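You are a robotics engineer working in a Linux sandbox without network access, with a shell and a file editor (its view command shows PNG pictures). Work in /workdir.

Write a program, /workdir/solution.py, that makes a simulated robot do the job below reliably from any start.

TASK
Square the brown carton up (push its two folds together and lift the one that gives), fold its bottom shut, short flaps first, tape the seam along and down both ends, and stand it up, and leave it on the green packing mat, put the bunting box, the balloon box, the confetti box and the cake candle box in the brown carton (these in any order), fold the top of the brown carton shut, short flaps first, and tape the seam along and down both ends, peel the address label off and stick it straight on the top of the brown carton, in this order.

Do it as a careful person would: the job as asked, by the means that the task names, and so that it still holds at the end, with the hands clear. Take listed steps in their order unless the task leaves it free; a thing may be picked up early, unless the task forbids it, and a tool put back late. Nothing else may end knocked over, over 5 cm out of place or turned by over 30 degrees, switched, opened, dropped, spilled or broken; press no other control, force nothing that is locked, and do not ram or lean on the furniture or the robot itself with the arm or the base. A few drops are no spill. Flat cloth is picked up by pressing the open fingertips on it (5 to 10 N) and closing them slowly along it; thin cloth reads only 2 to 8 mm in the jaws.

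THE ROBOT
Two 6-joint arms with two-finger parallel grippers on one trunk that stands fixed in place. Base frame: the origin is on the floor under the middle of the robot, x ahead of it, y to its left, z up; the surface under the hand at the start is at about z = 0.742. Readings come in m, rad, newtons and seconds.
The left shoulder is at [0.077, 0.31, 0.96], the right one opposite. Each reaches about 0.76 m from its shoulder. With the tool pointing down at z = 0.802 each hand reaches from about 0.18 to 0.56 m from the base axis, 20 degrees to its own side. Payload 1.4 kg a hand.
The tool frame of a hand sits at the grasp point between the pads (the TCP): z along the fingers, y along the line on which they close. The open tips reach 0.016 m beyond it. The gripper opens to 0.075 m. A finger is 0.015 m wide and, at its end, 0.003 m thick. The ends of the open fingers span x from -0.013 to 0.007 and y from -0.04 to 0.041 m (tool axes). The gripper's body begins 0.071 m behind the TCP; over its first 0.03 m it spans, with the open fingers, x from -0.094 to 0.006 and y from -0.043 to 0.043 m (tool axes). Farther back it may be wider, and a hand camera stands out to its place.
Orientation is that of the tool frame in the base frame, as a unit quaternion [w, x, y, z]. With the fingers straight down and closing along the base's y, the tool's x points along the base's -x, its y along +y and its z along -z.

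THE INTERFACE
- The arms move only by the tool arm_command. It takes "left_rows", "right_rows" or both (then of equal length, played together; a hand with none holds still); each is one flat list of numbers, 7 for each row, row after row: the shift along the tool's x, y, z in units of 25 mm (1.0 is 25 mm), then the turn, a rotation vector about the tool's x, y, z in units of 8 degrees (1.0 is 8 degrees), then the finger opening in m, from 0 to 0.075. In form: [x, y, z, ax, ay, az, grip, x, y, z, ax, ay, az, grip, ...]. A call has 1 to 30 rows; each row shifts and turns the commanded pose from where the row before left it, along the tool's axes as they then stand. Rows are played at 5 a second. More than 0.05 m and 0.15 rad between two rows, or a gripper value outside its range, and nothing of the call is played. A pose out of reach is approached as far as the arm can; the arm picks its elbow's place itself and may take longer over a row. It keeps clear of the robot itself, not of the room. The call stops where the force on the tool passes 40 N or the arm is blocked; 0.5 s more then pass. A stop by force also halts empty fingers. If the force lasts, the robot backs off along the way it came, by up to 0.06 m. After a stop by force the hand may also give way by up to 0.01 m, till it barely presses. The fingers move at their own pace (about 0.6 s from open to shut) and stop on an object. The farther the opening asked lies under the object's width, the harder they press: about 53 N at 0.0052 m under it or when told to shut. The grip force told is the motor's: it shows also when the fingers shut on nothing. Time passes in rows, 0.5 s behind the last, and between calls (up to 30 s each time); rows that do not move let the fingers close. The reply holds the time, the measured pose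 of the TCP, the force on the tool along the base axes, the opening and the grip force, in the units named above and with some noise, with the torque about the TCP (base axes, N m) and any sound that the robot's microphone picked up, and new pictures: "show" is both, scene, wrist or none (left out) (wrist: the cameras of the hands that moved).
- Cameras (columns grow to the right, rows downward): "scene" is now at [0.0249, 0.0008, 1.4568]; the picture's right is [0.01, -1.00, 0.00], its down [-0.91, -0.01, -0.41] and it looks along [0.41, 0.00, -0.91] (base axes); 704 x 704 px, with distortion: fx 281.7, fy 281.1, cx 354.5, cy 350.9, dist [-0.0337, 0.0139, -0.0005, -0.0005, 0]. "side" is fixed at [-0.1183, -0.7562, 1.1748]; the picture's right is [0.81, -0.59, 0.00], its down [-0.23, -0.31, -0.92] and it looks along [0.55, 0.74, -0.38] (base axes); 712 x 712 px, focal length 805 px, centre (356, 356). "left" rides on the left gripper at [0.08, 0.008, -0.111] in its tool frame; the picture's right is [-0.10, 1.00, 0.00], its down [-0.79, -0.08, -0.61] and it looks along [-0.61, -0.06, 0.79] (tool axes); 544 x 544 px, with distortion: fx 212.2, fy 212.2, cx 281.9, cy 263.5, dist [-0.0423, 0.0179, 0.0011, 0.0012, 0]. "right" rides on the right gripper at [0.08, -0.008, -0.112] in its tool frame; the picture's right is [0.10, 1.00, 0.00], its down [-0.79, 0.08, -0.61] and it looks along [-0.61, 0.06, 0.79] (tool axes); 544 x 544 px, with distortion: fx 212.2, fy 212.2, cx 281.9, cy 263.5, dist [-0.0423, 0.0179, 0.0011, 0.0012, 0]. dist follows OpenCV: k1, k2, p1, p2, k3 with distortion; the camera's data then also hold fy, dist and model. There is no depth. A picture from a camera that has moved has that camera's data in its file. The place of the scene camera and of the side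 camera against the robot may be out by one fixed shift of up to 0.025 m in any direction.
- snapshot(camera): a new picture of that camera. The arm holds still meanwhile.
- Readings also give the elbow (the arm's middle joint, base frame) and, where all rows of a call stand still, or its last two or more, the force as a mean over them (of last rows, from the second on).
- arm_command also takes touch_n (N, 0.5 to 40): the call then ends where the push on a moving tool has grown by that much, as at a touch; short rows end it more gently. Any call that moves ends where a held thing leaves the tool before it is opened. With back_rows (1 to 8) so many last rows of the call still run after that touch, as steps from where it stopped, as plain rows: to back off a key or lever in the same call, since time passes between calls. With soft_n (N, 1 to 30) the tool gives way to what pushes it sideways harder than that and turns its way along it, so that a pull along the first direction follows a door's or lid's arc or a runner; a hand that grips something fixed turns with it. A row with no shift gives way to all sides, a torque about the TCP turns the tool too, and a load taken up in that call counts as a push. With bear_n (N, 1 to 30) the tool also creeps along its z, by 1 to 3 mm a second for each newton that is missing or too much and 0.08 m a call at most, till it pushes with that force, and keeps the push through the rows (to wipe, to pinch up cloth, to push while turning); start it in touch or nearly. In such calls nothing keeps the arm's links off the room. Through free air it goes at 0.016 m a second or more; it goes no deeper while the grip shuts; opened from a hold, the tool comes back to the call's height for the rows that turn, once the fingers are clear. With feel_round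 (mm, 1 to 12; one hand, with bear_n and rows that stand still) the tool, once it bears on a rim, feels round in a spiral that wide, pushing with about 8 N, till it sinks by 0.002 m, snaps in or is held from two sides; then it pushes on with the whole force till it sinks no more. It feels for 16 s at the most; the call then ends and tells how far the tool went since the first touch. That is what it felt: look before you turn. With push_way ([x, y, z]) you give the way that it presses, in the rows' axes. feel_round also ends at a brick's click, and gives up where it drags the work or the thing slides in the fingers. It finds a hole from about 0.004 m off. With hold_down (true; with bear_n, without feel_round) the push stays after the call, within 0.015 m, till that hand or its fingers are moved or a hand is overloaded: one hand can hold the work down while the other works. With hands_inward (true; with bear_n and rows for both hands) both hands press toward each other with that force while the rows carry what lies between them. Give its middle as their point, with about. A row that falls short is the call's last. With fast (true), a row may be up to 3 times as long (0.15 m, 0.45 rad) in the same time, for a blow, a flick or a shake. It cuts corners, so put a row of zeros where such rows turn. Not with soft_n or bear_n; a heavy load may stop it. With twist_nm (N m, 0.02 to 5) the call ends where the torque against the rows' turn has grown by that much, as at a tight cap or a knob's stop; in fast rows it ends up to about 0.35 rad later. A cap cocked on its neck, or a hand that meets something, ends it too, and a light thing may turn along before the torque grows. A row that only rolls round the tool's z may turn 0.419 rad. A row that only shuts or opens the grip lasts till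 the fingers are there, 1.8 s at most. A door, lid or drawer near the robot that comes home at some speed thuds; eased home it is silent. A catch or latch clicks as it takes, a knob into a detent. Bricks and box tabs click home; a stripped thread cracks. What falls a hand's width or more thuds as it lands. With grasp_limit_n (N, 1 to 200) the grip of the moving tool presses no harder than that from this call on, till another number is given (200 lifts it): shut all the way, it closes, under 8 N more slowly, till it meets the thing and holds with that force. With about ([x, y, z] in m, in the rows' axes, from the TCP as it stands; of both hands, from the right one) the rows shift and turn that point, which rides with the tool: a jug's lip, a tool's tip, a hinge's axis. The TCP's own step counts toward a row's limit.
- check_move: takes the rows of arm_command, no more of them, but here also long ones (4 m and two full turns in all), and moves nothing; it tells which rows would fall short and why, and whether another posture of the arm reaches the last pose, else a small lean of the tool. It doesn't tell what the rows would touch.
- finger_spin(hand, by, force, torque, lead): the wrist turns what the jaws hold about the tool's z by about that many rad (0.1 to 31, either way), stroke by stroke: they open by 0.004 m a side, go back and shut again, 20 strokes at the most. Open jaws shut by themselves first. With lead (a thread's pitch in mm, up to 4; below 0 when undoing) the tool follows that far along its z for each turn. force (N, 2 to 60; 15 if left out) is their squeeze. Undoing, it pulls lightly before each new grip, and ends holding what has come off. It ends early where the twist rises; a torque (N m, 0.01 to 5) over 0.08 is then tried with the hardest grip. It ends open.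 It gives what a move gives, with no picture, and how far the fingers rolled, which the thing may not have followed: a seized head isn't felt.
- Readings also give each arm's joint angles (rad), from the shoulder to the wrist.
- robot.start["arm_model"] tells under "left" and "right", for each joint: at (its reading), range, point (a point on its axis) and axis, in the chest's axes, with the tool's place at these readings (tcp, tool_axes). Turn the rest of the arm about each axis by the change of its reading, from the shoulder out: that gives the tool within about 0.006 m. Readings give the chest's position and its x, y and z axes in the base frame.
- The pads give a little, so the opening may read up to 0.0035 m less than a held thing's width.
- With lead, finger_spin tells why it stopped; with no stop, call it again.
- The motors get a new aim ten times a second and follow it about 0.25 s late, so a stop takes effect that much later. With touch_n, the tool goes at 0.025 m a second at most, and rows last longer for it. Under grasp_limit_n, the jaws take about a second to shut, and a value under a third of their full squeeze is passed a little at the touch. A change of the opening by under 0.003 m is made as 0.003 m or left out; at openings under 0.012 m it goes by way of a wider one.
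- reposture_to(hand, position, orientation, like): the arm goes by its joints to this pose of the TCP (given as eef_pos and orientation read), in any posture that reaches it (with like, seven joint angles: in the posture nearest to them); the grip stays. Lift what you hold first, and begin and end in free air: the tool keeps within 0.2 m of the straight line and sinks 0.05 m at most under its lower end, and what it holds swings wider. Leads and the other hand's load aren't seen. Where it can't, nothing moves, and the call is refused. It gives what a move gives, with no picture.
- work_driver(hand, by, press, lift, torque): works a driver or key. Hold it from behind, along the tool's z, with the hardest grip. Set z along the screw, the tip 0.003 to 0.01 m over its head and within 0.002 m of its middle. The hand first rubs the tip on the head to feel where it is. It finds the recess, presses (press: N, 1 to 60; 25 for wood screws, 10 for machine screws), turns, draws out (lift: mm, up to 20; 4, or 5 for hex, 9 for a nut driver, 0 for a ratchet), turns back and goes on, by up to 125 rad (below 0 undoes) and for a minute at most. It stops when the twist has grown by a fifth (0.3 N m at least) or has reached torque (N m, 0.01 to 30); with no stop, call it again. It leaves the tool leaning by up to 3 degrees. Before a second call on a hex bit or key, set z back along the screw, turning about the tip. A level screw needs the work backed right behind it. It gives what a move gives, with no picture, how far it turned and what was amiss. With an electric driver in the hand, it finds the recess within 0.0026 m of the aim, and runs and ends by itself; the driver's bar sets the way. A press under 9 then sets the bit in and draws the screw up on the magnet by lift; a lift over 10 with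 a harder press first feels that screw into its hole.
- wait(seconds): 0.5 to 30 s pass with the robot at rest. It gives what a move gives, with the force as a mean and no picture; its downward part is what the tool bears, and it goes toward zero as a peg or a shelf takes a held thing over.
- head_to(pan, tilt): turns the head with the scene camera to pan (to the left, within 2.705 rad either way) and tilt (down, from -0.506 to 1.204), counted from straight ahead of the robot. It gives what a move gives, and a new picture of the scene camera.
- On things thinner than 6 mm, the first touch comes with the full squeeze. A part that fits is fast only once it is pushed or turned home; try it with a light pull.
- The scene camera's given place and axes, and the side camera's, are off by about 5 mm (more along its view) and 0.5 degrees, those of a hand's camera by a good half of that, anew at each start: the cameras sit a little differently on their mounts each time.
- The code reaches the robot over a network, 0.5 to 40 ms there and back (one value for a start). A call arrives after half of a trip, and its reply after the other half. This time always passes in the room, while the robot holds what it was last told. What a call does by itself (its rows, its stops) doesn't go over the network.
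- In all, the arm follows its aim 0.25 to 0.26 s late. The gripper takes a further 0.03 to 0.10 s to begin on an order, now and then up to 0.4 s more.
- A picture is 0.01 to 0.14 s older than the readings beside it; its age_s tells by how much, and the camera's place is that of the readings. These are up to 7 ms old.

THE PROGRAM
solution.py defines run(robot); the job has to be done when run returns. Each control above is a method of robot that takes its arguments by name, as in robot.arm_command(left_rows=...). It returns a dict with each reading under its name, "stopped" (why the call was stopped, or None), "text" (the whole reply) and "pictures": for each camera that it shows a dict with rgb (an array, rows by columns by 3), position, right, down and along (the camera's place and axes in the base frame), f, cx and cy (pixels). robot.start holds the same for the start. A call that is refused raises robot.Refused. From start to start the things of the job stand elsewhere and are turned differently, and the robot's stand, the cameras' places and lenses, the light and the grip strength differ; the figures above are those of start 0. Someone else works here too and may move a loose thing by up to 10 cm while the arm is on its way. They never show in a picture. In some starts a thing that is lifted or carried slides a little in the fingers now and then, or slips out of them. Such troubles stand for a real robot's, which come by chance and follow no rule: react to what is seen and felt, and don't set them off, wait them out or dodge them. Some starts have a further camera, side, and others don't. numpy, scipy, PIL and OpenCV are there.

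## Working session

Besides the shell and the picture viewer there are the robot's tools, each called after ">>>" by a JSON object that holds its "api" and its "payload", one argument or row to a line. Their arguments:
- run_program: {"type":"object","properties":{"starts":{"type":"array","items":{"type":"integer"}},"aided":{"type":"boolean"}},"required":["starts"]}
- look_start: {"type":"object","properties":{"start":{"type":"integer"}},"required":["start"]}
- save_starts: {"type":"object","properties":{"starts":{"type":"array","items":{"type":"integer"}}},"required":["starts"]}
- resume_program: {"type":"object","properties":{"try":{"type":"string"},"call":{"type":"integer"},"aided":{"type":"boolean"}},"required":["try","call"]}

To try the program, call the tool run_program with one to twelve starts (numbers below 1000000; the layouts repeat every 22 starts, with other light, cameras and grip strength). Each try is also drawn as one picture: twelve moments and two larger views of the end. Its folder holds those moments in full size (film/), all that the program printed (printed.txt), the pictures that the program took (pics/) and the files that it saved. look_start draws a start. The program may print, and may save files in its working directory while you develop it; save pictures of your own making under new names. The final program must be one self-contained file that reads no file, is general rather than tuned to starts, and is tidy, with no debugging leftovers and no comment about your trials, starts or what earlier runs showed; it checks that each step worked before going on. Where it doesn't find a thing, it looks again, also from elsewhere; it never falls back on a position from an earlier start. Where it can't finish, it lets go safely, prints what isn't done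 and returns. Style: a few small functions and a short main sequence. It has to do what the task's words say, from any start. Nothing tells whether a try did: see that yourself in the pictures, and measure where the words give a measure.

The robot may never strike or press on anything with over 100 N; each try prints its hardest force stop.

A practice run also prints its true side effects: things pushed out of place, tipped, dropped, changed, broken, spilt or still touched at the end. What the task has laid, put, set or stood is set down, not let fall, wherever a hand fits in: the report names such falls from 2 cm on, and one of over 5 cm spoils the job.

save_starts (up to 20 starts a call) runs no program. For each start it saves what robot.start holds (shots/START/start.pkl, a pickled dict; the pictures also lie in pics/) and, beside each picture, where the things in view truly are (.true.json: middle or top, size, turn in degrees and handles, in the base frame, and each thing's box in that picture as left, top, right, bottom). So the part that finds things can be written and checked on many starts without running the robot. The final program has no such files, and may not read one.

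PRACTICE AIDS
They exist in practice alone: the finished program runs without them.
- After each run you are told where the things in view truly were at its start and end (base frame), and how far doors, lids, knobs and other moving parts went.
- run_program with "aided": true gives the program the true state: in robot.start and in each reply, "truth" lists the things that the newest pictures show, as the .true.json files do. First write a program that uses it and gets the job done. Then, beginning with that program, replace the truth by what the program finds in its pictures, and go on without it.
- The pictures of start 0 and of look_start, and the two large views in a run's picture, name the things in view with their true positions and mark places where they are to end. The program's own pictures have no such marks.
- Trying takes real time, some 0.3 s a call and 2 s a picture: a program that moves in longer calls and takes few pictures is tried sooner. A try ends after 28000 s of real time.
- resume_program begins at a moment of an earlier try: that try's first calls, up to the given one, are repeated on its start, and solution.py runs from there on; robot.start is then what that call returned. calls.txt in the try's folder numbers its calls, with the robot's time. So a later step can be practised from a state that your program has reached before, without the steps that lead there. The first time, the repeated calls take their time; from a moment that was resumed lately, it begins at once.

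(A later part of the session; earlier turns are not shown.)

```bash
cd /workdir && cat src/k_boxes.py src/l_label.py src/f_watch.py
```

```text
# ---------------------------------------------------------------- the boxes

def box_grip(box, pitch, along, opening, roll=0):
    """The pose that has the box between the pads, along so far from its middle, the fingers pointing down toward its x."""
    height = max(box.half[2] - 0.008, 0.019 - box.half[2] + 0.4 * opening * abs(np.sin(roll * DEG)))
    return box.p + box.R @ V(along, 0, height), box.R @ rot(roll * DEG * X) @ lean(0, pitch), opening


def both_ways(box):
    return box, Block(box.p, box.R @ rot(np.pi * Z), box.half)


def filling(box):
    """Balls of no size all over the box."""
    return np.column_stack([box.points(np.array(list(product((-1, -0.5, 0, 0.5, 1), (-1, 0, 1), (-1, 1))))), np.zeros(30)])


def take_box(rig, hand, name, pose, blocks):
    """Grip the box in this pose and lift it."""
    reach_for(rig, hand, name, pose, blocks)
    rig.move({hand: [pose]}, speed=0.08, rest=1)
    rig.grip(hand, 0.0, grasp_limit_n=12)
    check_grip(hand, name)
    corners = rig.things.pop(name).points(np.array(list(product((-1, 0, 1), (-1, 1), (-1, 1)))))
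    hand.hold(np.column_stack([(corners - pose[0]) @ pose[1], np.zeros(len(corners))]), 0.4, source=pose)
    rig.move({hand: [raised(pose, 0.06)[:2]]}, speed=0.1)
    check_grip(hand, name)


def check_grip(hand, name):
    if abs(hand.opening + 0.001 - BOXES[name][1]) > 0.005:
        raise Failed(f"the {name} isn't in the fingers")


def easy_to_take(hand, box, around):
    """Whether the slanting grip with which a box is laid in the carton has room here."""
    return any(margin(hand, [pick, raised(pick, 0.06)], around, floor=0.006) > 0.006
               for pick in [box_grip(side, 50, 0.015, OPEN) for side in both_ways(box)])


def lies_well(rig, hand, name, box, reserved):
    """Whether a box that lies so is out of the reserved blocks, and easy to take."""
    others = [thing for key, thing in rig.things.items() if key != name]
    return min(block.clearance(filling(box)) for block in reserved) > 0.004 and easy_to_take(hand, box, others + reserved[1:])


def set_aside(rig, carton, hand, name, reserved):
    """Move the box to the nearest spot where it lies well."""
    box, blocks = rig.things[name], carton.blocks()
    others = [thing for key, thing in rig.things.items() if key != name]

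    def free(there):
        P, roomy = filling(there)[:, :3] - rig.mat, Block(there.p, there.R, there.half + (0.008, 0.008, 0))
        return (P[:, 0].min() > -0.185 and abs(P[:, 1]).max() < 0.625
                and min(block.clearance(filling(there)) for block in others + blocks) > 0.035 and lies_well(rig, hand, name, roomy, reserved))

    spots = [Block(V(x, hand.s * y, box.p[2]), rot(yaw * DEG * Z), box.half)
             for x in rig.mat[0] + np.arange(-0.15, 0.2, 0.02) for y in np.arange(0.25, 0.71, 0.025) for yaw in (0, 90, 45, -45)]
    spots.sort(key=lambda there: np.linalg.norm(there.p - box.p) - 0.5 * abs(there.p[1]))
    picks = [(pitch, box_grip(start, pitch, 0, OPEN, roll))
             for roll in (0, 12, -12, 22, -22) for pitch in (85, 65, 45) for start in both_ways(box)]
    picks = [(pitch, pick) for pitch, pick in picks if margin(hand, [raised(pick, 0.06), pick], others + blocks) > 0.004][:3]
    ways = ([pick, *[raised(box_grip(end, pitch, 0, OPEN), height) for height in (0.06, 0.002)]]
            for there in filter(free, spots) for pitch, pick in picks for end in both_ways(there))
    pick, _, place = choose(hand, ways, others + blocks, enough=0.004)
    take_box(rig, hand, name, pick, blocks)
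    set_down(rig, hand, place, blocks)
    return carton


def stowing(hand, carton, box, row):
    """Ways to lay a box flat in the carton's half that is farther from the hand, in the far row (1) or the near one (-1)."""
    onward, away = -hand.s * carton.seam, cross(carton.seam, Z)
    middle = carton.middle + onward * (LONG / 2 - 0.009 - box.half[0]) - (TALL / 2 - 1.5 * BOARD - box.half[2]) * Z
    places = ((0.038, 15), (0.034, 12), (0.03, 8)) if row > 0 else ((0.027, 6), (0.023, 0))
    for (across, tilt), pitch, grip in product(places, (50, 45, 55, 40), (0.064, 0.056, 0.072)):
        there = Block(middle + row * across * away + box.half[1] * np.sin(tilt * DEG) * Z,
                      rot(row * tilt * DEG * -carton.seam) @ rot(bearing(onward) * Z), box.half)
        along = min(grip - (middle - carton.middle) @ onward, box.half[0] - 0.012)
        pose = box_grip(there, pitch, along, 2 * box.half[1] + 0.006)
        yield there, (pitch, along), [(pose[0] + height * Z - row * away * inward, *pose[1:])
                                      for height, inward in ((0.195, across), (0.14, across), (0.09, 0.7 * across), (0.045, 0.005), (0, 0))]


def stow(rig, carton, hand, name, row):
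    """Put one box in the carton."""
    box, blocks = rig.things[name], carton.blocks()
    around = [thing for key, thing in rig.things.items() if key != name] + blocks
    inside = blocks + [Block(carton.spot(*block.p), carton.R @ block.R, block.half) for block in rig.stowed.values()]
    offers = []
    for there, grip, path in stowing(hand, carton, box, row):
        room = margin(hand, path, inside, floor=-0.005)
        for side in both_ways(box):
            pick = box_grip(side, *grip, OPEN)
            offers.append((min(room + 0.005, margin(hand, [pick, raised(pick, 0.06)], around)), pick, there, path))
    room, pick, there, path = max(offers, key=lambda offer: offer[0])
    say('   stow', name, '%.3f' % room, why(hand, path, inside), '|', why(hand, [pick, raised(pick, 0.06)], around))  # DEV
    if room < -0.003:
        raise Failed(f"there is no room to put the {name} in")
    take_box(rig, hand, name, pick, blocks)
    rig.travel(hand, (*path[0][:2], 0.0), blocks)
    rig.settle({hand: path[0][:2]}, within=0.002)
    confirm(rig, carton)
    rig.move({hand: [pose[:2] for pose in path[1:]]}, speed=0.08, rest=1)
    check_grip(hand, name)
    hand.hold()
    rig.stowed[name] = Block((V(*there.p[:2], MAT_TOP + 2 * BOARD + box.half[2]) - carton.p) @ carton.R,
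                             carton.R.T @ rot(bearing(carton.seam) * Z), box.half - 0.004 * Y)
    rig.grip(hand, path[-1][2])
    rig.move({hand: path[-2::-1]}, speed=0.1)
    return carton


# ---------------------------------------------------------------- the label

TAB, FREE = 0.013, 0.078
LABEL_BALLS = np.array([(x, y, 0.1, 0.01) for x in (-0.03, 0.03) for y in (-0.04, 0.04)])


def laying(carton, pitch, camera):
    """The path that brings the pinched label down along the seam, its free end first, and then draws the fingers out."""
    s = carton.seam
    R, end = lean(bearing(-s) / DEG, pitch, camera), label_spot(carton).p - s * LABEL[0] / 2
    way = [tips(end + FREE * (s * np.cos(a) + Z * np.sin(a)) - R[:, 2] * (LABEL[0] - TAB - FREE), R)
           for a in np.linspace(pitch + 30, 0, 7) * DEG]
    return [raised(way[0], 0.03), *way, (way[-1][0] + 0.03 * s, R, 0.012), (way[-1][0] + 0.045 * s + 0.03 * Z, R, 0.012)]


def peeling(label, pitch, camera):
    """The path that pinches the end of the label that stands out from the feeder, and draws the label up and off."""
    onward = label.R[:, 0]
    tab = label.p - onward * (LABEL[0] / 2 - TAB)
    pinch = tips(tab, lean(bearing(onward) / DEG, pitch, camera), 0.03)
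    step = onward * (1 - np.cos((pitch + 10) * DEG)) + Z * np.sin((pitch + 10) * DEG)
    return [backed(pinch, 0.04), pinch, tips(tab + 0.1 * step, pinch[1]), tips(tab + 0.1 * step + 0.08 * Z, pinch[1])]


def peel(rig, label, path, blocks):
    hand = rig.left
    rig.travel(hand, path[0], [*blocks, label])
    rig.settle({hand: path[0]})
    rig.move({hand: path[1:2]}, speed=0.05, rest=1)
    rig.grip(hand, 0.0, grasp_limit_n=200)
    rig.move({hand: path[2:]}, speed=0.05, rest=1)
    tell(rig, 'peeled')  # DEV
    hand.hold(LABEL_BALLS)


def stick(rig, carton, lay):
    """Lay the held label down along the path, let go of it under the other hand's fingers, and rub it down."""
    left, right = rig.hands
    s, blocks, middle = carton.seam, carton.blocks(), label_spot(carton).p

    def rub(along, opening, force=5, height=0.003):
        return pushing(tips(middle + along * s + height * Z, R, opening), -force * Z)

    def wipe(start, end, opening):
        return [rub(start, opening, 0, 0.013), rub(start, opening, 0), rub(start, opening), rub(end, opening), rub(end, opening, 0, 0.013)]

    rig.travel(left, lay[0], blocks)
    rig.settle({left: lay[0]})
    left.hold()
    if shows_label(head_view(rig), label_on(rig.things["feeder"])):
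        raise Failed("the label is still on its feeder")
    rig.move({left: lay[1:-2]}, speed=0.04, rest=1)
    tell(rig, 'laid')  # DEV
    R = choose(right, [[tips(middle + along * s + 0.003 * Z, lean(bearing(s) / DEG - turn, pitch), 0.05) for along in (-0.015, -0.053, 0.053)]
                       for turn in (0, 20) for pitch in (50, 60, 40)], list(rig.things.values()), [*bodies(left, lay[-3:-1]), left.body(parked(left))],
               enough=0.012)[0][1]
    rig.travel(right, rub(-0.015, 0.05, 0, 0.03)[:3], blocks)
    rig.move({right: wipe(-0.015, -0.053, 0.05) + [rub(-0.015, 0.05, 0, 0.013), rub(-0.015, 0.05, 0), rub(-0.015, 0.05)]}, speed=0.05, rest=1)
    rig.grip(left, 0.012)
    rig.move({left: lay[-2:]}, speed=0.04)
    tell(rig, 'away')  # DEV
    park(rig, left, carton)
    rig.move({right: [rub(-0.015, 0.05, 0, 0.013), *wipe(0.053, -0.053, 0.05), *wipe(0.053, -0.053, 0.016), rub(-0.053, 0.016, 0, 0.04)]}, speed=0.05)
    return carton


def put_label(rig, carton, label):
    hand, things, ways = rig.left, list(rig.things.values()), []
    around = [thing for name, thing in rig.things.items() if name != "feeder"] + carton.blocks()
    for camera in (-90, 90):
        with contextlib.suppress(Failed):
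            take = choose(hand, [peeling(label, pitch, camera) for pitch in (30, 22, 15, 8)], around, enough=0.015)
            lay = choose(hand, [laying(carton, pitch, camera) for pitch in (25, 30, 20, 16)], things, enough=0.015)
            ways.append((min(margin(hand, take, around), margin(hand, lay, things), 0.015) - 0.01 * take[0][1][2, 2], take, lay))
    if not ways:
        raise Failed("the label can't be reached")
    _, take, lay = max(ways, key=lambda way: way[0])
    say('   label', '%.3f' % _, np.arcsin([-take[0][1][2, 2], -lay[0][1][2, 2]]) / DEG, take[0][1][:, 0], why(hand, take, around), '|', why(hand, lay, things))  # DEV
    peel(rig, label, take, carton.blocks())
    return stick(rig, carton, lay)


# ---------------------------------------------------------------- keeping an eye on the table

def head_view(rig):
    cam = Camera(rig.call("snapshot", camera="scene")["pictures"]["scene"])
    return View(cam.moved(rig.head_error, cam.p), np.vstack([hand.body(hand.pose) for hand in rig.hands]))


def other_views(rig):
    """Turn the head to one way after the other, and place each of its pictures by the mat."""
    for pan, tilt in ((0, 1.15), (0, 0.95), (0.3, 1.1), (-0.3, 1.1), (0, 1.1)):
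        cam = Camera(rig.call("head_to", pan=pan, tilt=tilt)["pictures"]["scene"])
        if rig.mat is None:
            rig.mat = find_mat(cam)
            if rig.mat is None:
                continue
            calibrate(rig)
        fit = fit_to_mat(cam, rig.mat, cam.p, np.r_[[0.02] * 3, [0.012] * 3], rough=True)
        if fit is not None and rig.drawings is None:
            rig.head_error = fit[0]
        if rig.head_error is not None:
            yield head_view(rig)


def find_thing(view, mat, name):
    if name == "feeder":
        return find_feeder(view, table_zone(view.cam, mat, (-0.15, 0), (0.42, 0.66)))
    zone = table_zone(view.cam, mat)
    return find_gun(view, zone) if name == "gun" else find_block(view, name, BOXES[name], zone)


def still_there(view, mat, name, thing):
    """How well the picture agrees with the thing lying where it did, from 0 to 1."""
    zone = table_zone(view.cam, thing.p, (-0.2, -0.2), (0.2, 0.2)) & table_zone(view.cam, mat)
    if name == "gun":
        return view.agreement(reds_in(view, zone), [thing.p + points @ thing.R.T for points in GUN_PARTS[:2]])
    mask = view.patch("dark" if name == "feeder" else name, zone)
    return 0.0 if mask is None else view.agreement(mask, [thing.points(CORNERS)])


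def reach_for(rig, hand, name, pose, blocks):
    """Bring the hand over the pose in which it is to grip this thing, and make sure that the thing is still there."""
    rig.travel(hand, raised(pose, 0.06), blocks)
    rig.settle({hand: raised(pose, 0.045)}, within=0.002)
    share = still_there(View(rig.look(hand)), rig.mat, name, rig.things[name])
    wrist_log(rig, hand, name, share)  # DEV
    if share < 0.45:
        raise Failed(f"the {name} has moved")


def find_flat_carton(view, mat):
    flat, votes = Carton(V(0, 0, MAT_TOP + BOARD), LYING), view.votes(view.coloured("carton"))
    mask = view.patch("carton", table_zone(view.cam, mat, (-0.3, -0.3), (0.25, 0.3)))
    if mask is None:
        return None
    return flat.placed(*best_place(view, mask, flat.middle[2], lambda p, R: view.match(votes, flat.placed(p, R).blocks()), np.arange(-150, 30, 10)))


def outline(cam, carton, rim):
    """The pixels that the carton covers, and so many more round it."""
    hull = cv2.convexHull(cam.pixel(np.vstack([block.points(CORNERS) for block in carton.blocks()])).astype(np.int32))
    return cv2.dilate(cv2.fillConvexPoly(np.zeros(cam.image.shape[:2], np.uint8), hull, 1), np.ones((2 * rim + 1,) * 2)) > 0


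def on_board(cam, mask, board):
    rays = cam.ray(np.argwhere(mask)[:, ::-1] * 1.0) if mask.any() else np.zeros((0, 3))
    return cam.p + rays * (((board.points(-X) - cam.p) @ board.R[:, 0]) / (rays @ board.R[:, 0]))[:, None]


def survey(rig):
    """Find the mat, measure the hands and the head against it, and find the things."""
    rig.swing({hand: parked(hand) for hand in rig.hands})
    for view in other_views(rig):
        found = {name: find_thing(view, rig.mat, name) for name in [*BOXES, "gun", "feeder"] if name not in rig.things}
        rig.things.update({name: thing for name, thing in found.items() if thing}, board=find_board(view, rig.mat))
        rig.carton = find_flat_carton(view, rig.mat)
        if rig.carton and all(found.values()):
            drawn = view.coloured("carton") & ~outline(view.cam, rig.carton, 3) & table_zone(view.cam, rig.mat, (0.16, -0.42), (1.2, 0.5))
            rig.drawings, rig.gun_home = on_board(view.cam, drawn, rig.things["board"]), rig.things["gun"]
            return
    raise Failed("not all things were found")


def carton_votes(rig, view):
    """For each pixel, 1 where it shows the carton, -1 where it doesn't, and 0 where it can't tell."""
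    unknown = (view.dark | np.any([view.coloured(name) for name in BOXES], 0)).astype(np.uint8)
    if rig.carton.shut(TOP):
        cv2.fillConvexPoly(unknown, cv2.convexHull(view.cam.pixel(label_spot(rig.carton).points(CORNERS * 1.2)).astype(np.int32)), 1)
    other = np.zeros_like(unknown)
    columns, rows = view.cam.pixel(rig.drawings).round().astype(int).clip(0, V(*other.shape[::-1]).astype(int) - 1).T
    other[rows, columns] = 1
    if "gun" in rig.things:
        roll = view.cam.pixel(rig.things["gun"].p + GUN_PARTS[2] * 1.1 @ rig.things["gun"].R.T)
        cv2.fillConvexPoly(other, cv2.convexHull(roll.astype(np.int32)), 1)
    return view.votes(view.coloured("carton"), unknown > 0) * (cv2.dilate(other, np.ones((3, 3))) == 0)


def misfit(view, votes, carton):
    """The pixels that speak against the carton standing so, as a share of those that it covers."""
    solids = [block.points(CORNERS) for block in carton.blocks()]
    brown, other = (cv2.erode((votes * sign > 0).astype(np.float32), np.ones((3, 3))) for sign in (1, -1))
    brown *= outline(view.cam, carton, 25)
    return (view.cover(other, solids) + brown.sum() - view.cover(brown, solids)) / max(view.cover(abs(votes), solids), 1)


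def confirm(rig, carton):
    """Make sure that the carton still stands where it was seen."""
    view = head_view(rig)
    wrong = misfit(view, carton_votes(rig, view), carton)
    say('   confirm %.3f' % wrong)  # DEV
    if wrong > 0.09:
        raise Failed("the carton has moved")


def shows_tape(view, carton):
    """Whether a strip of stronger colour runs along the whole seam."""
    spots = carton.top + np.linspace(-0.09, 0.09, 10)[:, None, None] * carton.seam + V(-0.01, 0.01, -0.06, 0.06)[:, None] * cross(Z, carton.seam)
    strength = sample(view.strength, view.cam.pixel(spots))
    say('   tape', strength.T[:, ::3].ravel().round(2))  # DEV
    return (strength[:, :2].mean(1) > np.median(strength[:, 2:]) + 0.1).mean() > 0.85


def label_spot(carton):
    """The label as it is to lie: on the near half of the top, along the seam."""
    return Block(carton.top + 0.033 * cross(Z, carton.seam), rot(bearing(carton.seam) * Z), V(*LABEL / 2, 0.0002))


def shows_label(view, label):
    """Whether it is mostly white there, but for the end that may stand out over an edge."""
    uv = view.cam.pixel(label.points(np.array(list(product(np.linspace(-0.3, 0.8, 12), np.linspace(-0.8, 0.8, 9), [0])))))
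    white = (sample(view.strength, uv) < 0.17) & (sample(view.light, uv) > 0.65)
    say('   label share %.2f' % white.mean())  # DEV
    return white.mean() > 0.6


def follow_things(rig, view):
    """Find again those things on the table that no longer lie where they did, unless an arm hides them."""
    for name in [*BOXES, "gun", "feeder"]:
        if name in rig.things and view.cover((~view.bare).astype(np.float32), [rig.things[name].points(CORNERS)]) > 60:
            continue
        if name not in rig.stowed and (name not in rig.things or still_there(view, rig.mat, name, rig.things[name]) < 0.72):
            thing = find_thing(view, rig.mat, name)
            say('   refind', name, name in rig.things and (still_there(view, rig.mat, name, rig.things[name]), rig.things[name].p), thing and (still_there(view, rig.mat, name, thing), thing.p))  # DEV
            if thing and still_there(view, rig.mat, name, thing) > 0.6:
                rig.things[name] = thing


def tipped(carton):
    """The carton as it would lie or stand if it had tipped over toward the robot or away from it."""
    for angle in (np.pi / 2, -np.pi / 2):
        fallen = carton.placed(carton.middle, rot(carton.seam * angle) @ carton.R)
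        lowest = min(block.points(CORNERS)[:, 2].min() for block in fallen.blocks())
        yield fallen.but(p=fallen.p + (MAT_TOP - lowest) * Z)


def anywhere(view, votes, guess):
    """Of all turns of the guess, each moved onto the largest brown patch, the one that fits best."""
    mask = view.patch("carton", (votes > 0) & table_zone(view.cam, guess.middle, (-0.3, -0.35), (0.3, 0.35)))
    if mask is None:
        return guess

    def moved(turn):
        carton = guess.placed(guess.middle, rot(turn * Z) @ guess.R)
        here, there = (view.cam.on_level(np.argwhere(part).mean(0)[::-1], guess.middle[2]) for part in (outline(view.cam, carton, 0), mask))
        return carton.but(p=carton.p + there - here)

    return max(map(moved, np.arange(-84, 85, 6) * DEG), key=lambda carton: view.match(votes, carton.blocks()))


def best_fit(view, votes, expected, before):
    """The carton that the picture shows: as expected, as before, tipped over, or any of these elsewhere."""
    fits = [fit_carton(view, votes, expected)]
    if misfit(view, votes, fits[0][0]) > 0.02 or not fits[0][0].like(expected, 0.03, 8 * DEG):
        guesses = [expected] + [before] * (not (before.like(expected, 0.01) and abs(before.skew - expected.skew) < 0.2))
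        if expected.skew > 60 * DEG and abs(before.R[2] @ expected.R[2]) > 0.5:
            guesses += tipped(before)
        fits += [fit_carton(view, votes, start) for start in guesses[1:] + [anywhere(view, votes, guess) for guess in guesses]]
    return max(fits, key=lambda fit: fit[1])[0]


def see(rig, expected, before):
    """Look how the carton stands now, with other turns of the head where it doesn't show plainly."""
    for view in joined([head_view(rig)], other_views(rig)):
        follow_things(rig, view)
        votes = carton_votes(rig, view)
        rig.carton = best_fit(view, votes, expected, before)
        seen_log(rig, view, votes, expected, before, rig.carton)  # DEV
        if misfit(view, votes, rig.carton) < 0.06:
            return rig.carton
        expected, before = rig.carton, expected
    raise Failed("the carton doesn't show as it should")
```

```bash
cd /workdir && cat src/z_dev.py e41.py; ls runs/087_start1; tail -60 runs/087_start1/log.txt
```

```text
# ================================================================ dev harness
import pickle, os, sys, json, traceback, time
np.set_printoptions(precision=3, suppress=True, linewidth=170)
LOG = open('log.txt', 'w'); DRY = False; HOOK = None
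def say(*a):
    LOG.write(" ".join(map(str,a))+"\n"); LOG.flush()
TRACE=open('trace.txt','w')
def trace(n,name,k,r):
    fs=[f.name for f in traceback.extract_stack()[:-2] if f.name not in ('g','call','play','move','work','experiment','run','<lambda>','<module>') and 'solution' in f.filename][-3:]
    out='%d %.0fs %s %s'%(n,r.get('clock',0),'/'.join(fs),name if name!='arm_command' else 'rows%d'%(len(k.get('left_rows') or k.get('right_rows'))//7))
    if name=='snapshot': out+=' '+k['camera']
    for h in ('left','right'):
        if h+'_rows' in k and 'RIG' in globals():
            hand=getattr(RIG,h); hand.read(r); p,R=hand.pose
            out+=' | %s tip %s f %s o %.4f'%(h[0].upper(),((p+R[:,2]*TIP)*1000).round().astype(int),hand.force.round().astype(int),hand.opening)
    if 'right_rows' in k and RIG.right.weight>1 and RIG.carton:
        c=RIG.carton; b=RIG.right.body(RIG.right.pose); d=b[-4:-2,:3].mean(0)-c.top; n=b[-17,:3]-b[-13,:3]
        out+=' roller s %.0f x %.0f z %.0f rise %.0f tq %.2f'%(d@c.seam*1000,d@cross(c.seam,Z)*1000,d[2]*1000,np.arctan2(n[2],n@c.seam)/DEG,RIG.right.torque@cross(c.seam,Z)); a=unit(b[-3,:3]-b[-4,:3]); a*=np.sign(a[0]); out+=' tilt %.1f yaw %.1f'%(np.arcsin(a[2])/DEG,np.arcsin(a@c.seam)/DEG)
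    out+=' '+' '.join(l for l in r.get('text','').split('\n') if l.startswith('heard'))
    TRACE.write(out+'\n'); TRACE.flush()
class Counted:
    def __init__(s, robot, n=0): s.r = robot; s.Refused = getattr(robot,'Refused',ValueError); s.n = n; s.start = robot.start; s.truth = {}; s.note(robot.start)
    def note(s, r):
        s.now = {t['name']: t for t in r.get('truth', [])}
        s.truth.update(s.now)
    def __getattr__(s, name):
        f = getattr(s.r, name)
        def g(**k):
            r = f(**k); s.n += 1; s.note(r)
            trace(s.n,name,k,r)
            if r.get('stopped'): say('   [%d] stop:' % s.n, str(r['stopped'])[:150])
            for line in r.get('text', '').split('\n'):
                if not line.startswith(('heard: rip','left_', 'right_', 'clock', 'chest', 'head', 'left joints', 'right joints', 'stopped in', 'stops so', 'taken')) and line: say('   [%d] text:' % s.n, line[:200])
            return r
        return g
class Packer(pickle.Pickler):
    def persistent_id(s,o):
        return (type(o).__name__,o.__dict__) if globals().get(type(o).__name__) is type(o) and hasattr(o,'__dict__') else None
class Unpacker(pickle.Unpickler):
    def persistent_load(s,k):
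        o=globals()[k[0]].__new__(globals()[k[0]]); o.__dict__.update(k[1]); return o
def checkpoint(rig, name, **state):
    robot, reply = rig.robot, rig.reply; rig.robot = rig.reply = None
    f=open(f'cp_{name}.pkl', 'wb'); Packer(f,4).dump(dict(n=robot.n, truth=robot.truth, rig={k: v for k, v in rig.__dict__.items() if k not in ('left', 'right', 'hands')}, hands=[h.__dict__ for h in rig.hands], state=state)); f.close()
    rig.robot, rig.reply = robot, reply; say('== cp', name, 'call', robot.n)
def restore(robot, path):
    d = Unpacker(open(path, 'rb')).load(); c = Counted(robot, d['n']); c.truth = {**d['truth'], **c.truth}
    rig = Rig.__new__(Rig); rig.things={}; rig.__dict__.update(d['rig']); rig.robot, rig.reply = c, robot.start
    rig.hands = [Hand.__new__(Hand) for _ in range(2)]
    for h, s in zip(rig.hands, d['hands']): h.trim=np.zeros(3); h.astray=False; h.hold(); h.__dict__.update(s)
    rig.left, rig.right = rig.hands
    globals()['RIG'] = rig
    return rig, d['state']
TELL=True
def tell(rig, tag='', cams=None, names=None, T=None):
    if cams is None and not TELL: return
    T = dict(T or {})
    if cams is None: cams=('side','scene') if rig.side else ('scene',)
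    for c in cams:
        rig.call('snapshot', camera=c); T.update(rig.robot.now)
    out = []
    for n, t in T.items():
        if 'now' in t: out.append(n[13:].replace(' flap', '').replace('bottom', 'B').replace('top', 'T') + '=%.0f' % t['now'])
        elif n in (names or ('brown carton',)): out.append('%s %s y%s t%s' % (n, t.get('centre'), t.get('yaw'), t.get('tilt')))
    out = [o.replace('brown carton','C').replace('front ','f').replace('back ','b').replace('left ','l').replace('right ','r') for o in out if not o.endswith(('=0','=-0')) and not o.startswith('back wall')]
    say('[%d]' % rig.robot.n, *([tag, 'L', rig.left.pose[0], rig.left.force.round(0), 'R', rig.right.pose[0], rig.right.force.round(0)] if tag else []), ' '.join(sorted(out)))
    return T
def run(robot):
    try: experiment(robot)
    except KeyboardInterrupt: say('enough')
    except Exception: say(traceback.format_exc()); _print('EXC')
def tip(p,Rm,g=0.0): return (p-Rm[:,2]*TIP,Rm,g)
def flat(T):
    c=T['brown carton']; C=V(*c['centre'][:2],0.742); a=c['yaw']*DEG; u=V(np.cos(a),np.sin(a),0); return C,u,np.cross(Z,u)
def stiff(rig,h):
    q0=joints_for(h.side,*h.aim)[0]; q1=joints_for(h.side,*h.reading)[0]; p,_,P,A=chain(h.side,q1); J=np.vstack([np.cross(A,p-P).T,A.T])
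    say('     ',h.side,'dq',q1-q0,'tau',(J.T@np.r_[h.force,rig.reply[h.side+'_wrist_torque']]).round(2))
def chk(h,pose,tag=''):
    b=balls(h.side,pose[:2],pose[2] if len(pose)>2 else 0); say('   chk',tag,h.side,'room %.2f plinth %.3f table %.3f'%(h.room(pose[:2]),PLINTH.clearance(b),TABLE.clearance(b[4:])))
def fresh(robot):
    rig=Rig(Counted(robot)); globals()['RIG']=rig; return rig
def low(p,Rm,g=0.075):
    "pose that puts the lower finger's tip at p"
    up=Rm[:,1]*np.sign(Rm[2,1]); return (p-Rm[:,2]*TIP+up*(g/2+0.0015),Rm,g)
def campose(at, target, up):
    "tool pose that puts the hand camera at `at`, with `target` in the free upper part of the picture; `up`: where tool x points"
    d=unit(target-at); R=frame(d,up)@rot(Y*12*DEG); return at-R@CAMERA,R
def merit(h,pose,blocks=()):
    b=balls(h.side,pose[:2],pose[2] if len(pose)>2 else 0)
    return min(h.room(pose[:2])*0.1,PLINTH.clearance(b),TABLE.clearance(b[4:]),*[k.clearance(b) for k in blocks])
def bestview(h,at,target,other=None,blocks=()):
    d=unit(target-at); e=unit(np.cross(d,V(0.3,0.2,1))); out=[]
    ob=balls(other.side,other.pose,other.opening) if other else None
    for a in np.arange(0,360,15)*DEG:
        for t in (-5,0,5):
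            R=frame(d,rot(d*a)@e)@rot(Y*t*DEG); pose=(at-R@CAMERA,R,0.075); m=merit(h,pose,blocks)
            if other:
                b=balls(h.side,pose[:2],0.075); m=min(m,(np.linalg.norm(b[:,None,:3]-ob[None,:,:3],axis=2)-b[:,None,3]-ob[None,:,3]).min())
            out.append((m,pose))
    m,pose=max(out,key=lambda o:o[0]); say('   view merit %.3f'%m,pose[0]); return pose if m>0.005 else None
def truth_blocks(T,gun=None):
    out=[]
    for n,t in T.items():
        if n.endswith(' box') or n in ('label feeder','red tape gun'): out.append(Block(t['centre'],rot(Z*t['yaw']*DEG),V(*t['size'])/2))
    if gun and 'red tape gun' not in T: out.append(Block(V(gun[0],gun[1],0.769),rot(Z*gun[2]*DEG),V(0.307,0.125,0.058)/2))
    return out
def angles(T): return {n[13:].replace(' flap','').replace('bottom','B').replace('top','T'):t['now'] for n,t in T.items() if 'now' in t}
def true_carton(rig,guess=None,cams=('side','scene'),tag='see',T=None):
    if DRY: return guess
    T=tell(rig,tag,cams,None,T); old=rig.robot.truth; c=guess.but() if guess else None
    if c is None:
        C,u,v=flat(old); c=Carton(C+BOARD*Z,np.column_stack([u,v,Z]))
    for n,t in T.items():
        w=n.split()
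        if 'now' not in t: continue
        if w[3]=='wall': c.skew=(180-t['now'] if w[2]=='back' else t['now'])*DEG
        else: c.flaps[w[2],1 if w[3]=='top' else -1]=t['now']*DEG
    def res(x):
        k=c.but(p=c.p+x[:3],R=rot(x[3:])@c.R); out=[]
        for n,t in T.items():
            w=n.split()
            if n=='brown carton': out+=[*(k.wall('front').p-t['centre'])]
            elif 'now' in t: out+=[*((k.wall(w[2]) if w[3]=='wall' else k.flap(w[2],1 if w[3]=='top' else -1)).p-t['centre'])]
        return np.r_[out,x*1e-4]
    f=least_squares(res,np.zeros(6)); x=f.x
    if abs(f.fun).max()>0.002: say('   true_carton misfit %.4f'%abs(f.fun).max())
    return c.but(p=c.p+x[:3],R=rot(x[3:])@c.R)
def flatten(c):
    "the same carton with its axes snapped to the level"
    k=np.argmax(abs(c.R[2])); n=c.R[:,k]*np.sign(c.R[2,k]); ax=np.cross(n,Z)
    return c.placed(c.middle,rot(ax)@c.R)
def why(hand,path,blocks,other=None):
    out=[]
    for n,pose in enumerate(path):
        q,r=joints_for(hand.side,*pose[:2]); m=np.minimum(q-LOW,HIGH-q); out.append((0.15*r if r>=0.03 else r-1,n,'reach' if r<m.min()-1e-9 else 'J%d'%(m.argmin()+1)))
        if r<0.03: continue
        b=hand.body(pose)
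        for k,blk,bb,e in [('plinth',PLINTH,b,0),('table',TABLE,b[10:],0.004)]+[('blk%d'%i,x,b,0) for i,x in enumerate(blocks)]:
            cl=[blk.clearance(x[None]) for x in bb]; out.append((min(cl)+e,n,'%s/ball%d'%(k,np.argmin(cl)+len(b)-len(bb))))
        if other is not None: out.append((apart(b,other[min(n,len(other)-1)]),n,'other'))
    seen=set(); res=[]
    for v,n,k in sorted(out):
        if k.split('/')[0] not in seen and len(res)<3 and v<0.03: seen.add(k.split('/')[0]); res.append('%s@%d %.3f'%(k,n,v))
    return ', '.join(res)

_play=Rig.play; CHUNK=0; GUNTRUTH=0
def play(rig,tracks,**o):
    n=max(len(t) for t in tracks.values())
    if not CHUNK or rig.right.weight<1 or rig.right not in tracks or rig.stage!='tape' or np.linalg.norm((rig.right.body(rig.right.pose)[-3,:3]-rig.carton.top)*(1,1,2))>0.21: return _play(rig,tracks,**o)
    for k in range(0,n,CHUNK):
        _play(rig,{h:t[k:k+CHUNK] for h,t in tracks.items() if t[k:k+CHUNK]},**o)
        if GUNTRUTH:
            rig.call('snapshot',camera='scene'); t=rig.robot.now.get('red tape gun')
            if t: TRACE.write('   true gun %s\n'%{k:v for k,v in t.items() if k not in ('name','box','size')})
Rig.play=play
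_move=Rig.move; STEP=0
def move(rig,paths,**o):
    n=max(len(p) for p in paths.values())
    if not STEP or n<8 or DRY: return _move(rig,paths,**o)
    for k in range(0,n,STEP):
        r=_move(rig,{h:p[k:k+STEP] for h,p in paths.items() if p[k:k+STEP]},**o); tell(rig,'step%d'%k)
        if r: return r
Rig.move=move
RESUME=[]; UNTIL=99; STEPS=999
#CFG
SEES=[]; WRIST=[]; _print=print
def print(*a): say('PRINT',*a)
def errs(a,b):
    k=loose_flaps(b)
    return 'd %s yaw %.1f skew %.1f flaps %s'%(((a.middle-b.middle)*1000).round().astype(int),rotvec(a.R@b.R.T)[2]/DEG,(a.skew-b.skew)/DEG,[round((a.flaps[f]-b.flaps[f])/DEG) for f in k])
def pack(shot): return {**shot,'rgb':cv2.imencode('.png',shot['rgb'])[1]}
def seen_log(rig,view,votes,guess,before,fit):
    shot=rig.reply['pictures']['scene']; T=dict(rig.robot.now); m=misfit(view,votes,fit)
    if not T:
        if rig.side: rig.call('snapshot',camera='side')
        say('[%d] fit'%rig.robot.n,fit.middle,'%.0f'%(bearing(fit.seam)/DEG),'skew %.0f'%(fit.skew/DEG),[round(fit.flaps[f]/DEG) for f in loose_flaps(fit)],'misfit %.3f'%m,'| guess',errs(guess,fit)); return
    true=flatten(true_carton(rig,fit,('side',) if rig.side else (),'',T)); true=true.but(p=true.p+rig.off)
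    SEES.append(dict(stage=rig.stage,n=rig.robot.n,shot=pack(shot),err=rig.head_error,balls=np.vstack([h.body(h.pose) for h in rig.hands]),guess=vars(guess),true=vars(true),before=vars(before or guess),
        drawings=rig.drawings,mat=rig.mat,things={k:(b.p,b.R,b.half) for k,b in rig.things.items()},T=T,off=rig.off))
    say('     guess',errs(guess,true),'| fit',errs(fit,true),'misfit %.3f'%m)
def wrist_log(rig,hand,name,share):
    t=rig.robot.truth.get('red tape gun' if name=='gun' else name); b=rig.things[name]
    say('   wrist',name,'%.2f'%share,t and name in rig.robot.now and ((b.p-rig.off-t['centre'])*1000).round())
def gun_log(rig,c,aside):
    if not rig.robot.truth: return
    rig.call('snapshot',camera='scene'); T=dict(rig.robot.now)
    if rig.side: rig.call('snapshot',camera='side'); T.update(rig.robot.now)
    t=T.get('red tape gun'); k=rig.robot.truth['brown carton']
    if not t: return
    aw=level(k['yaw']*DEG+np.pi/2)[:2]; aw*=np.sign(aw[0]); mid=V(*k['centre'][:2]); mid=mid+0.07675*aw*np.sign((c.middle[:2]-mid)@aw)
    a,b=(t['centre'][:2]-mid)@aw,(t['handles'][0][:2]-mid)@aw; x=(roller_of(rig.right)-c.top)@cross(c.seam,Z)
    say('   gun: aim %.0f read %.0f true centre %.0f handle %.0f roller~%.0f f %.0f'%(aside*1000,x*1000,a*1000,b*1000,(a+1.4*(a-b))*1000,rig.right.force[2]+4))
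def step_log(rig,stage):
    global STEPS
    rig.count+=1; checkpoint(rig,'%02d'%rig.count,k=rig.k); STEPS-=1
    if STEPS<0: raise KeyboardInterrupt
def spy(name):
    f=globals()[name]
    def g(rig,*a,**k):
        say('>',name,*[x for x in a if isinstance(x,str)]); rig.stage=name; return f(rig,*a,**k)
    globals()[name]=g
for n in 'set_aside raise_flap shift fold_walls move_gun upend slide spread fold_right fold_left tuck fold_long tape lay_over stow put_label'.split(): spy(n)
def experiment(robot):
    if RESUME and robot.start['clock']>0:
        def clock(path):
            d,f=os.path.split(path); n=Unpacker(open(path,'rb')).load()['n']; return [float(l.split()[1]) for l in open(d+'/calls.txt') if l.split()[0]==str(n)][0]
        path=min(RESUME,key=lambda p:abs(clock(p)-robot.start['clock'])); say('resume',path)
        rig,st=restore(robot,path)
        vars(rig).setdefault('heard',set()); vars(rig).setdefault('strips',{BOTTOM:0,TOP:0}); vars(rig).setdefault('whole_strip',True)
        if 'also_brown' in vars(rig): rig.drawings=on_board(head_view(rig).cam,cv2.erode(vars(rig).pop('also_brown').astype(np.uint8),np.ones((3,3)))>0,rig.things['board'])
        k0=st['k']; rig.count-=1
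    else:
        rig=fresh(robot); rig.side='side' in robot.start['pictures']; survey(rig); k0=0; T=rig.robot.truth; rig.off=np.zeros(3); rig.count=-1
        if T: rig.off=(rig.mat-T['green packing mat']['top'])*(1,1,0); say('frame off',rig.off,'side',rig.side)
    try:
        for rig.k,(what,(stage,n)) in list(enumerate(STAGES.items()))[k0:UNTIL]: work(rig,stage,n)
        say('DONE'); _print('DONE')
    finally: pickle.dump(SEES,open('sees.pkl','wb'))
calls.txt
cp_19.pkl
cp_20.pkl
cp_21.pkl
cp_22.pkl
cp_23.pkl
cp_24.pkl
cp_25.pkl
cp_26.pkl
cp_27.pkl
cp_28.pkl
cp_29.pkl
cp_30.pkl
cp_31.pkl
cp_32.pkl
cp_33.pkl
cp_34.pkl
cp_35.pkl
cp_36.pkl
cp_37.pkl
cp_38.pkl
film
film.png
log.txt
pics
printed.txt
sees.pkl
solution.py
trace.txt
     guess d [2 0 0] yaw 0.4 skew 0.6 flaps [-50, 79, -68, 1] | fit d [2 0 0] yaw 0.1 skew 0.6 flaps [-50, 0, -68, 1] misfit 0.020
== cp 33 call 525
> slide
   choose right -1.200 [-0.488  0.69  -0.534] [0.075 0.643 0.762] J4@8 -1.200, J6@3 -1.032
   confirm 0.015
PRINT the fingers missed the flap: looking again
!! trouble the fingers missed the flap ['<lambda>', 'close', 'g', 'slide', 'take_near_flap', 'take_flap']
[534] C [0.469, 0.231, 0.794] y-69.0 t90 bB=90 bT=90 fB=90 fT=90 lT=90 lwall=87
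     guess d [2 0 0] yaw 0.1 skew 0.6 flaps [-50, -1, -68, 1] | fit d [2 0 0] yaw 0.4 skew 0.6 flaps [-50, 0, -68, 1] misfit 0.019
== cp 34 call 534
> slide
   choose right -1.211 [-0.496  0.686 -0.532] [0.078 0.645 0.76 ] J4@8 -1.211, J6@1 -1.020
   confirm 0.014
PRINT the fingers missed the flap: looking again
!! trouble the fingers missed the flap ['<lambda>', 'close', 'g', 'slide', 'take_near_flap', 'take_flap']
[543] C [0.469, 0.231, 0.794] y-69.0 t90 bB=90 bT=90 fB=90 fT=90 lT=90 lwall=87
     guess d [2 0 0] yaw 0.4 skew 0.6 flaps [-50, -2, -68, 1] | fit d [2 0 0] yaw -0.1 skew 0.6 flaps [-50, 0, -68, 1] misfit 0.019
== cp 35 call 543
> slide
   choose right -1.207 [-0.489  0.691 -0.533] [0.081 0.644 0.761] J4@8 -1.207, J6@1 -1.036
   confirm 0.015
PRINT the fingers missed the flap: looking again
!! trouble the fingers missed the flap ['<lambda>', 'close', 'g', 'slide', 'take_near_flap', 'take_flap']
[552] C [0.469, 0.231, 0.794] y-69.0 t90 bB=90 bT=90 fB=90 fT=90 lT=90 lwall=87
     guess d [2 0 0] yaw -0.1 skew 0.6 flaps [-50, 1, -68, 1] | fit d [2 0 0] yaw 0.0 skew 0.6 flaps [-50, 0, -68, 0] misfit 0.019
== cp 36 call 552
> slide
   choose right -1.204 [-0.489  0.691 -0.533] [0.078 0.643 0.762] J4@8 -1.204, J6@1 -1.034
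   confirm 0.015
PRINT the fingers missed the flap: looking again
!! trouble the fingers missed the flap ['<lambda>', 'close', 'g', 'slide', 'take_near_flap', 'take_flap']
[561] C [0.469, 0.231, 0.794] y-69.0 t90 bB=90 bT=90 fB=90 fT=90 lT=90 lwall=87 rT=90
     guess d [2 0 0] yaw 0.1 skew 0.6 flaps [] | fit d [2 0 0] yaw 0.2 skew 0.6 flaps [] misfit 0.020
== cp 37 call 561
> slide
   choose right -1.194 [-0.486  0.691 -0.535] [0.071 0.641 0.764] J4@8 -1.194, J6@1 -1.031
   confirm 0.015
PRINT the fingers missed the flap: looking again
!! trouble the fingers missed the flap ['<lambda>', 'close', 'g', 'slide', 'take_near_flap', 'take_flap']
[570] C [0.469, 0.231, 0.794] y-69.0 t90 bB=90 bT=90 fB=90 fT=90 lT=90 lwall=87
     guess d [2 0 0] yaw 0.2 skew 0.6 flaps [-50, 1, -69, 1] | fit d [2 0 0] yaw 0.1 skew 0.6 flaps [-50, 0, -68, 0] misfit 0.020
== cp 38 call 570
> slide
   choose right -1.202 [-0.488  0.691 -0.534] [0.076 0.643 0.762] J4@8 -1.202, J6@1 -1.034
   confirm 0.015
PRINT the fingers missed the flap: looking again
!! trouble the fingers missed the flap ['<lambda>', 'close', 'g', 'slide', 'take_near_flap', 'take_flap']
[579] C [0.469, 0.231, 0.794] y-69.0 t90 bB=90 bT=90 fB=90 fT=90 lT=90 lwall=87 rT=90
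     guess d [2 0 0] yaw 0.1 skew 0.6 flaps [] | fit d [2 0 0] yaw -0.0 skew 0.6 flaps [] misfit 0.020
Traceback (most recent call last):
  File "solution.py", line 2113, in run
    try: experiment(robot)
         ~~~~~~~~~~^^^^^^^
  File "solution.py", line 2261, in experiment
    for rig.k,(what,(stage,n)) in list(enumerate(STAGES.items()))[k0:UNTIL]: work(rig,stage,n)
                                                                             ~~~~^^^^^^^^^^^^^
  File "solution.py", line 2029, in work
    raise Failed("too many tries")
<run_path>.Failed: too many tries
```

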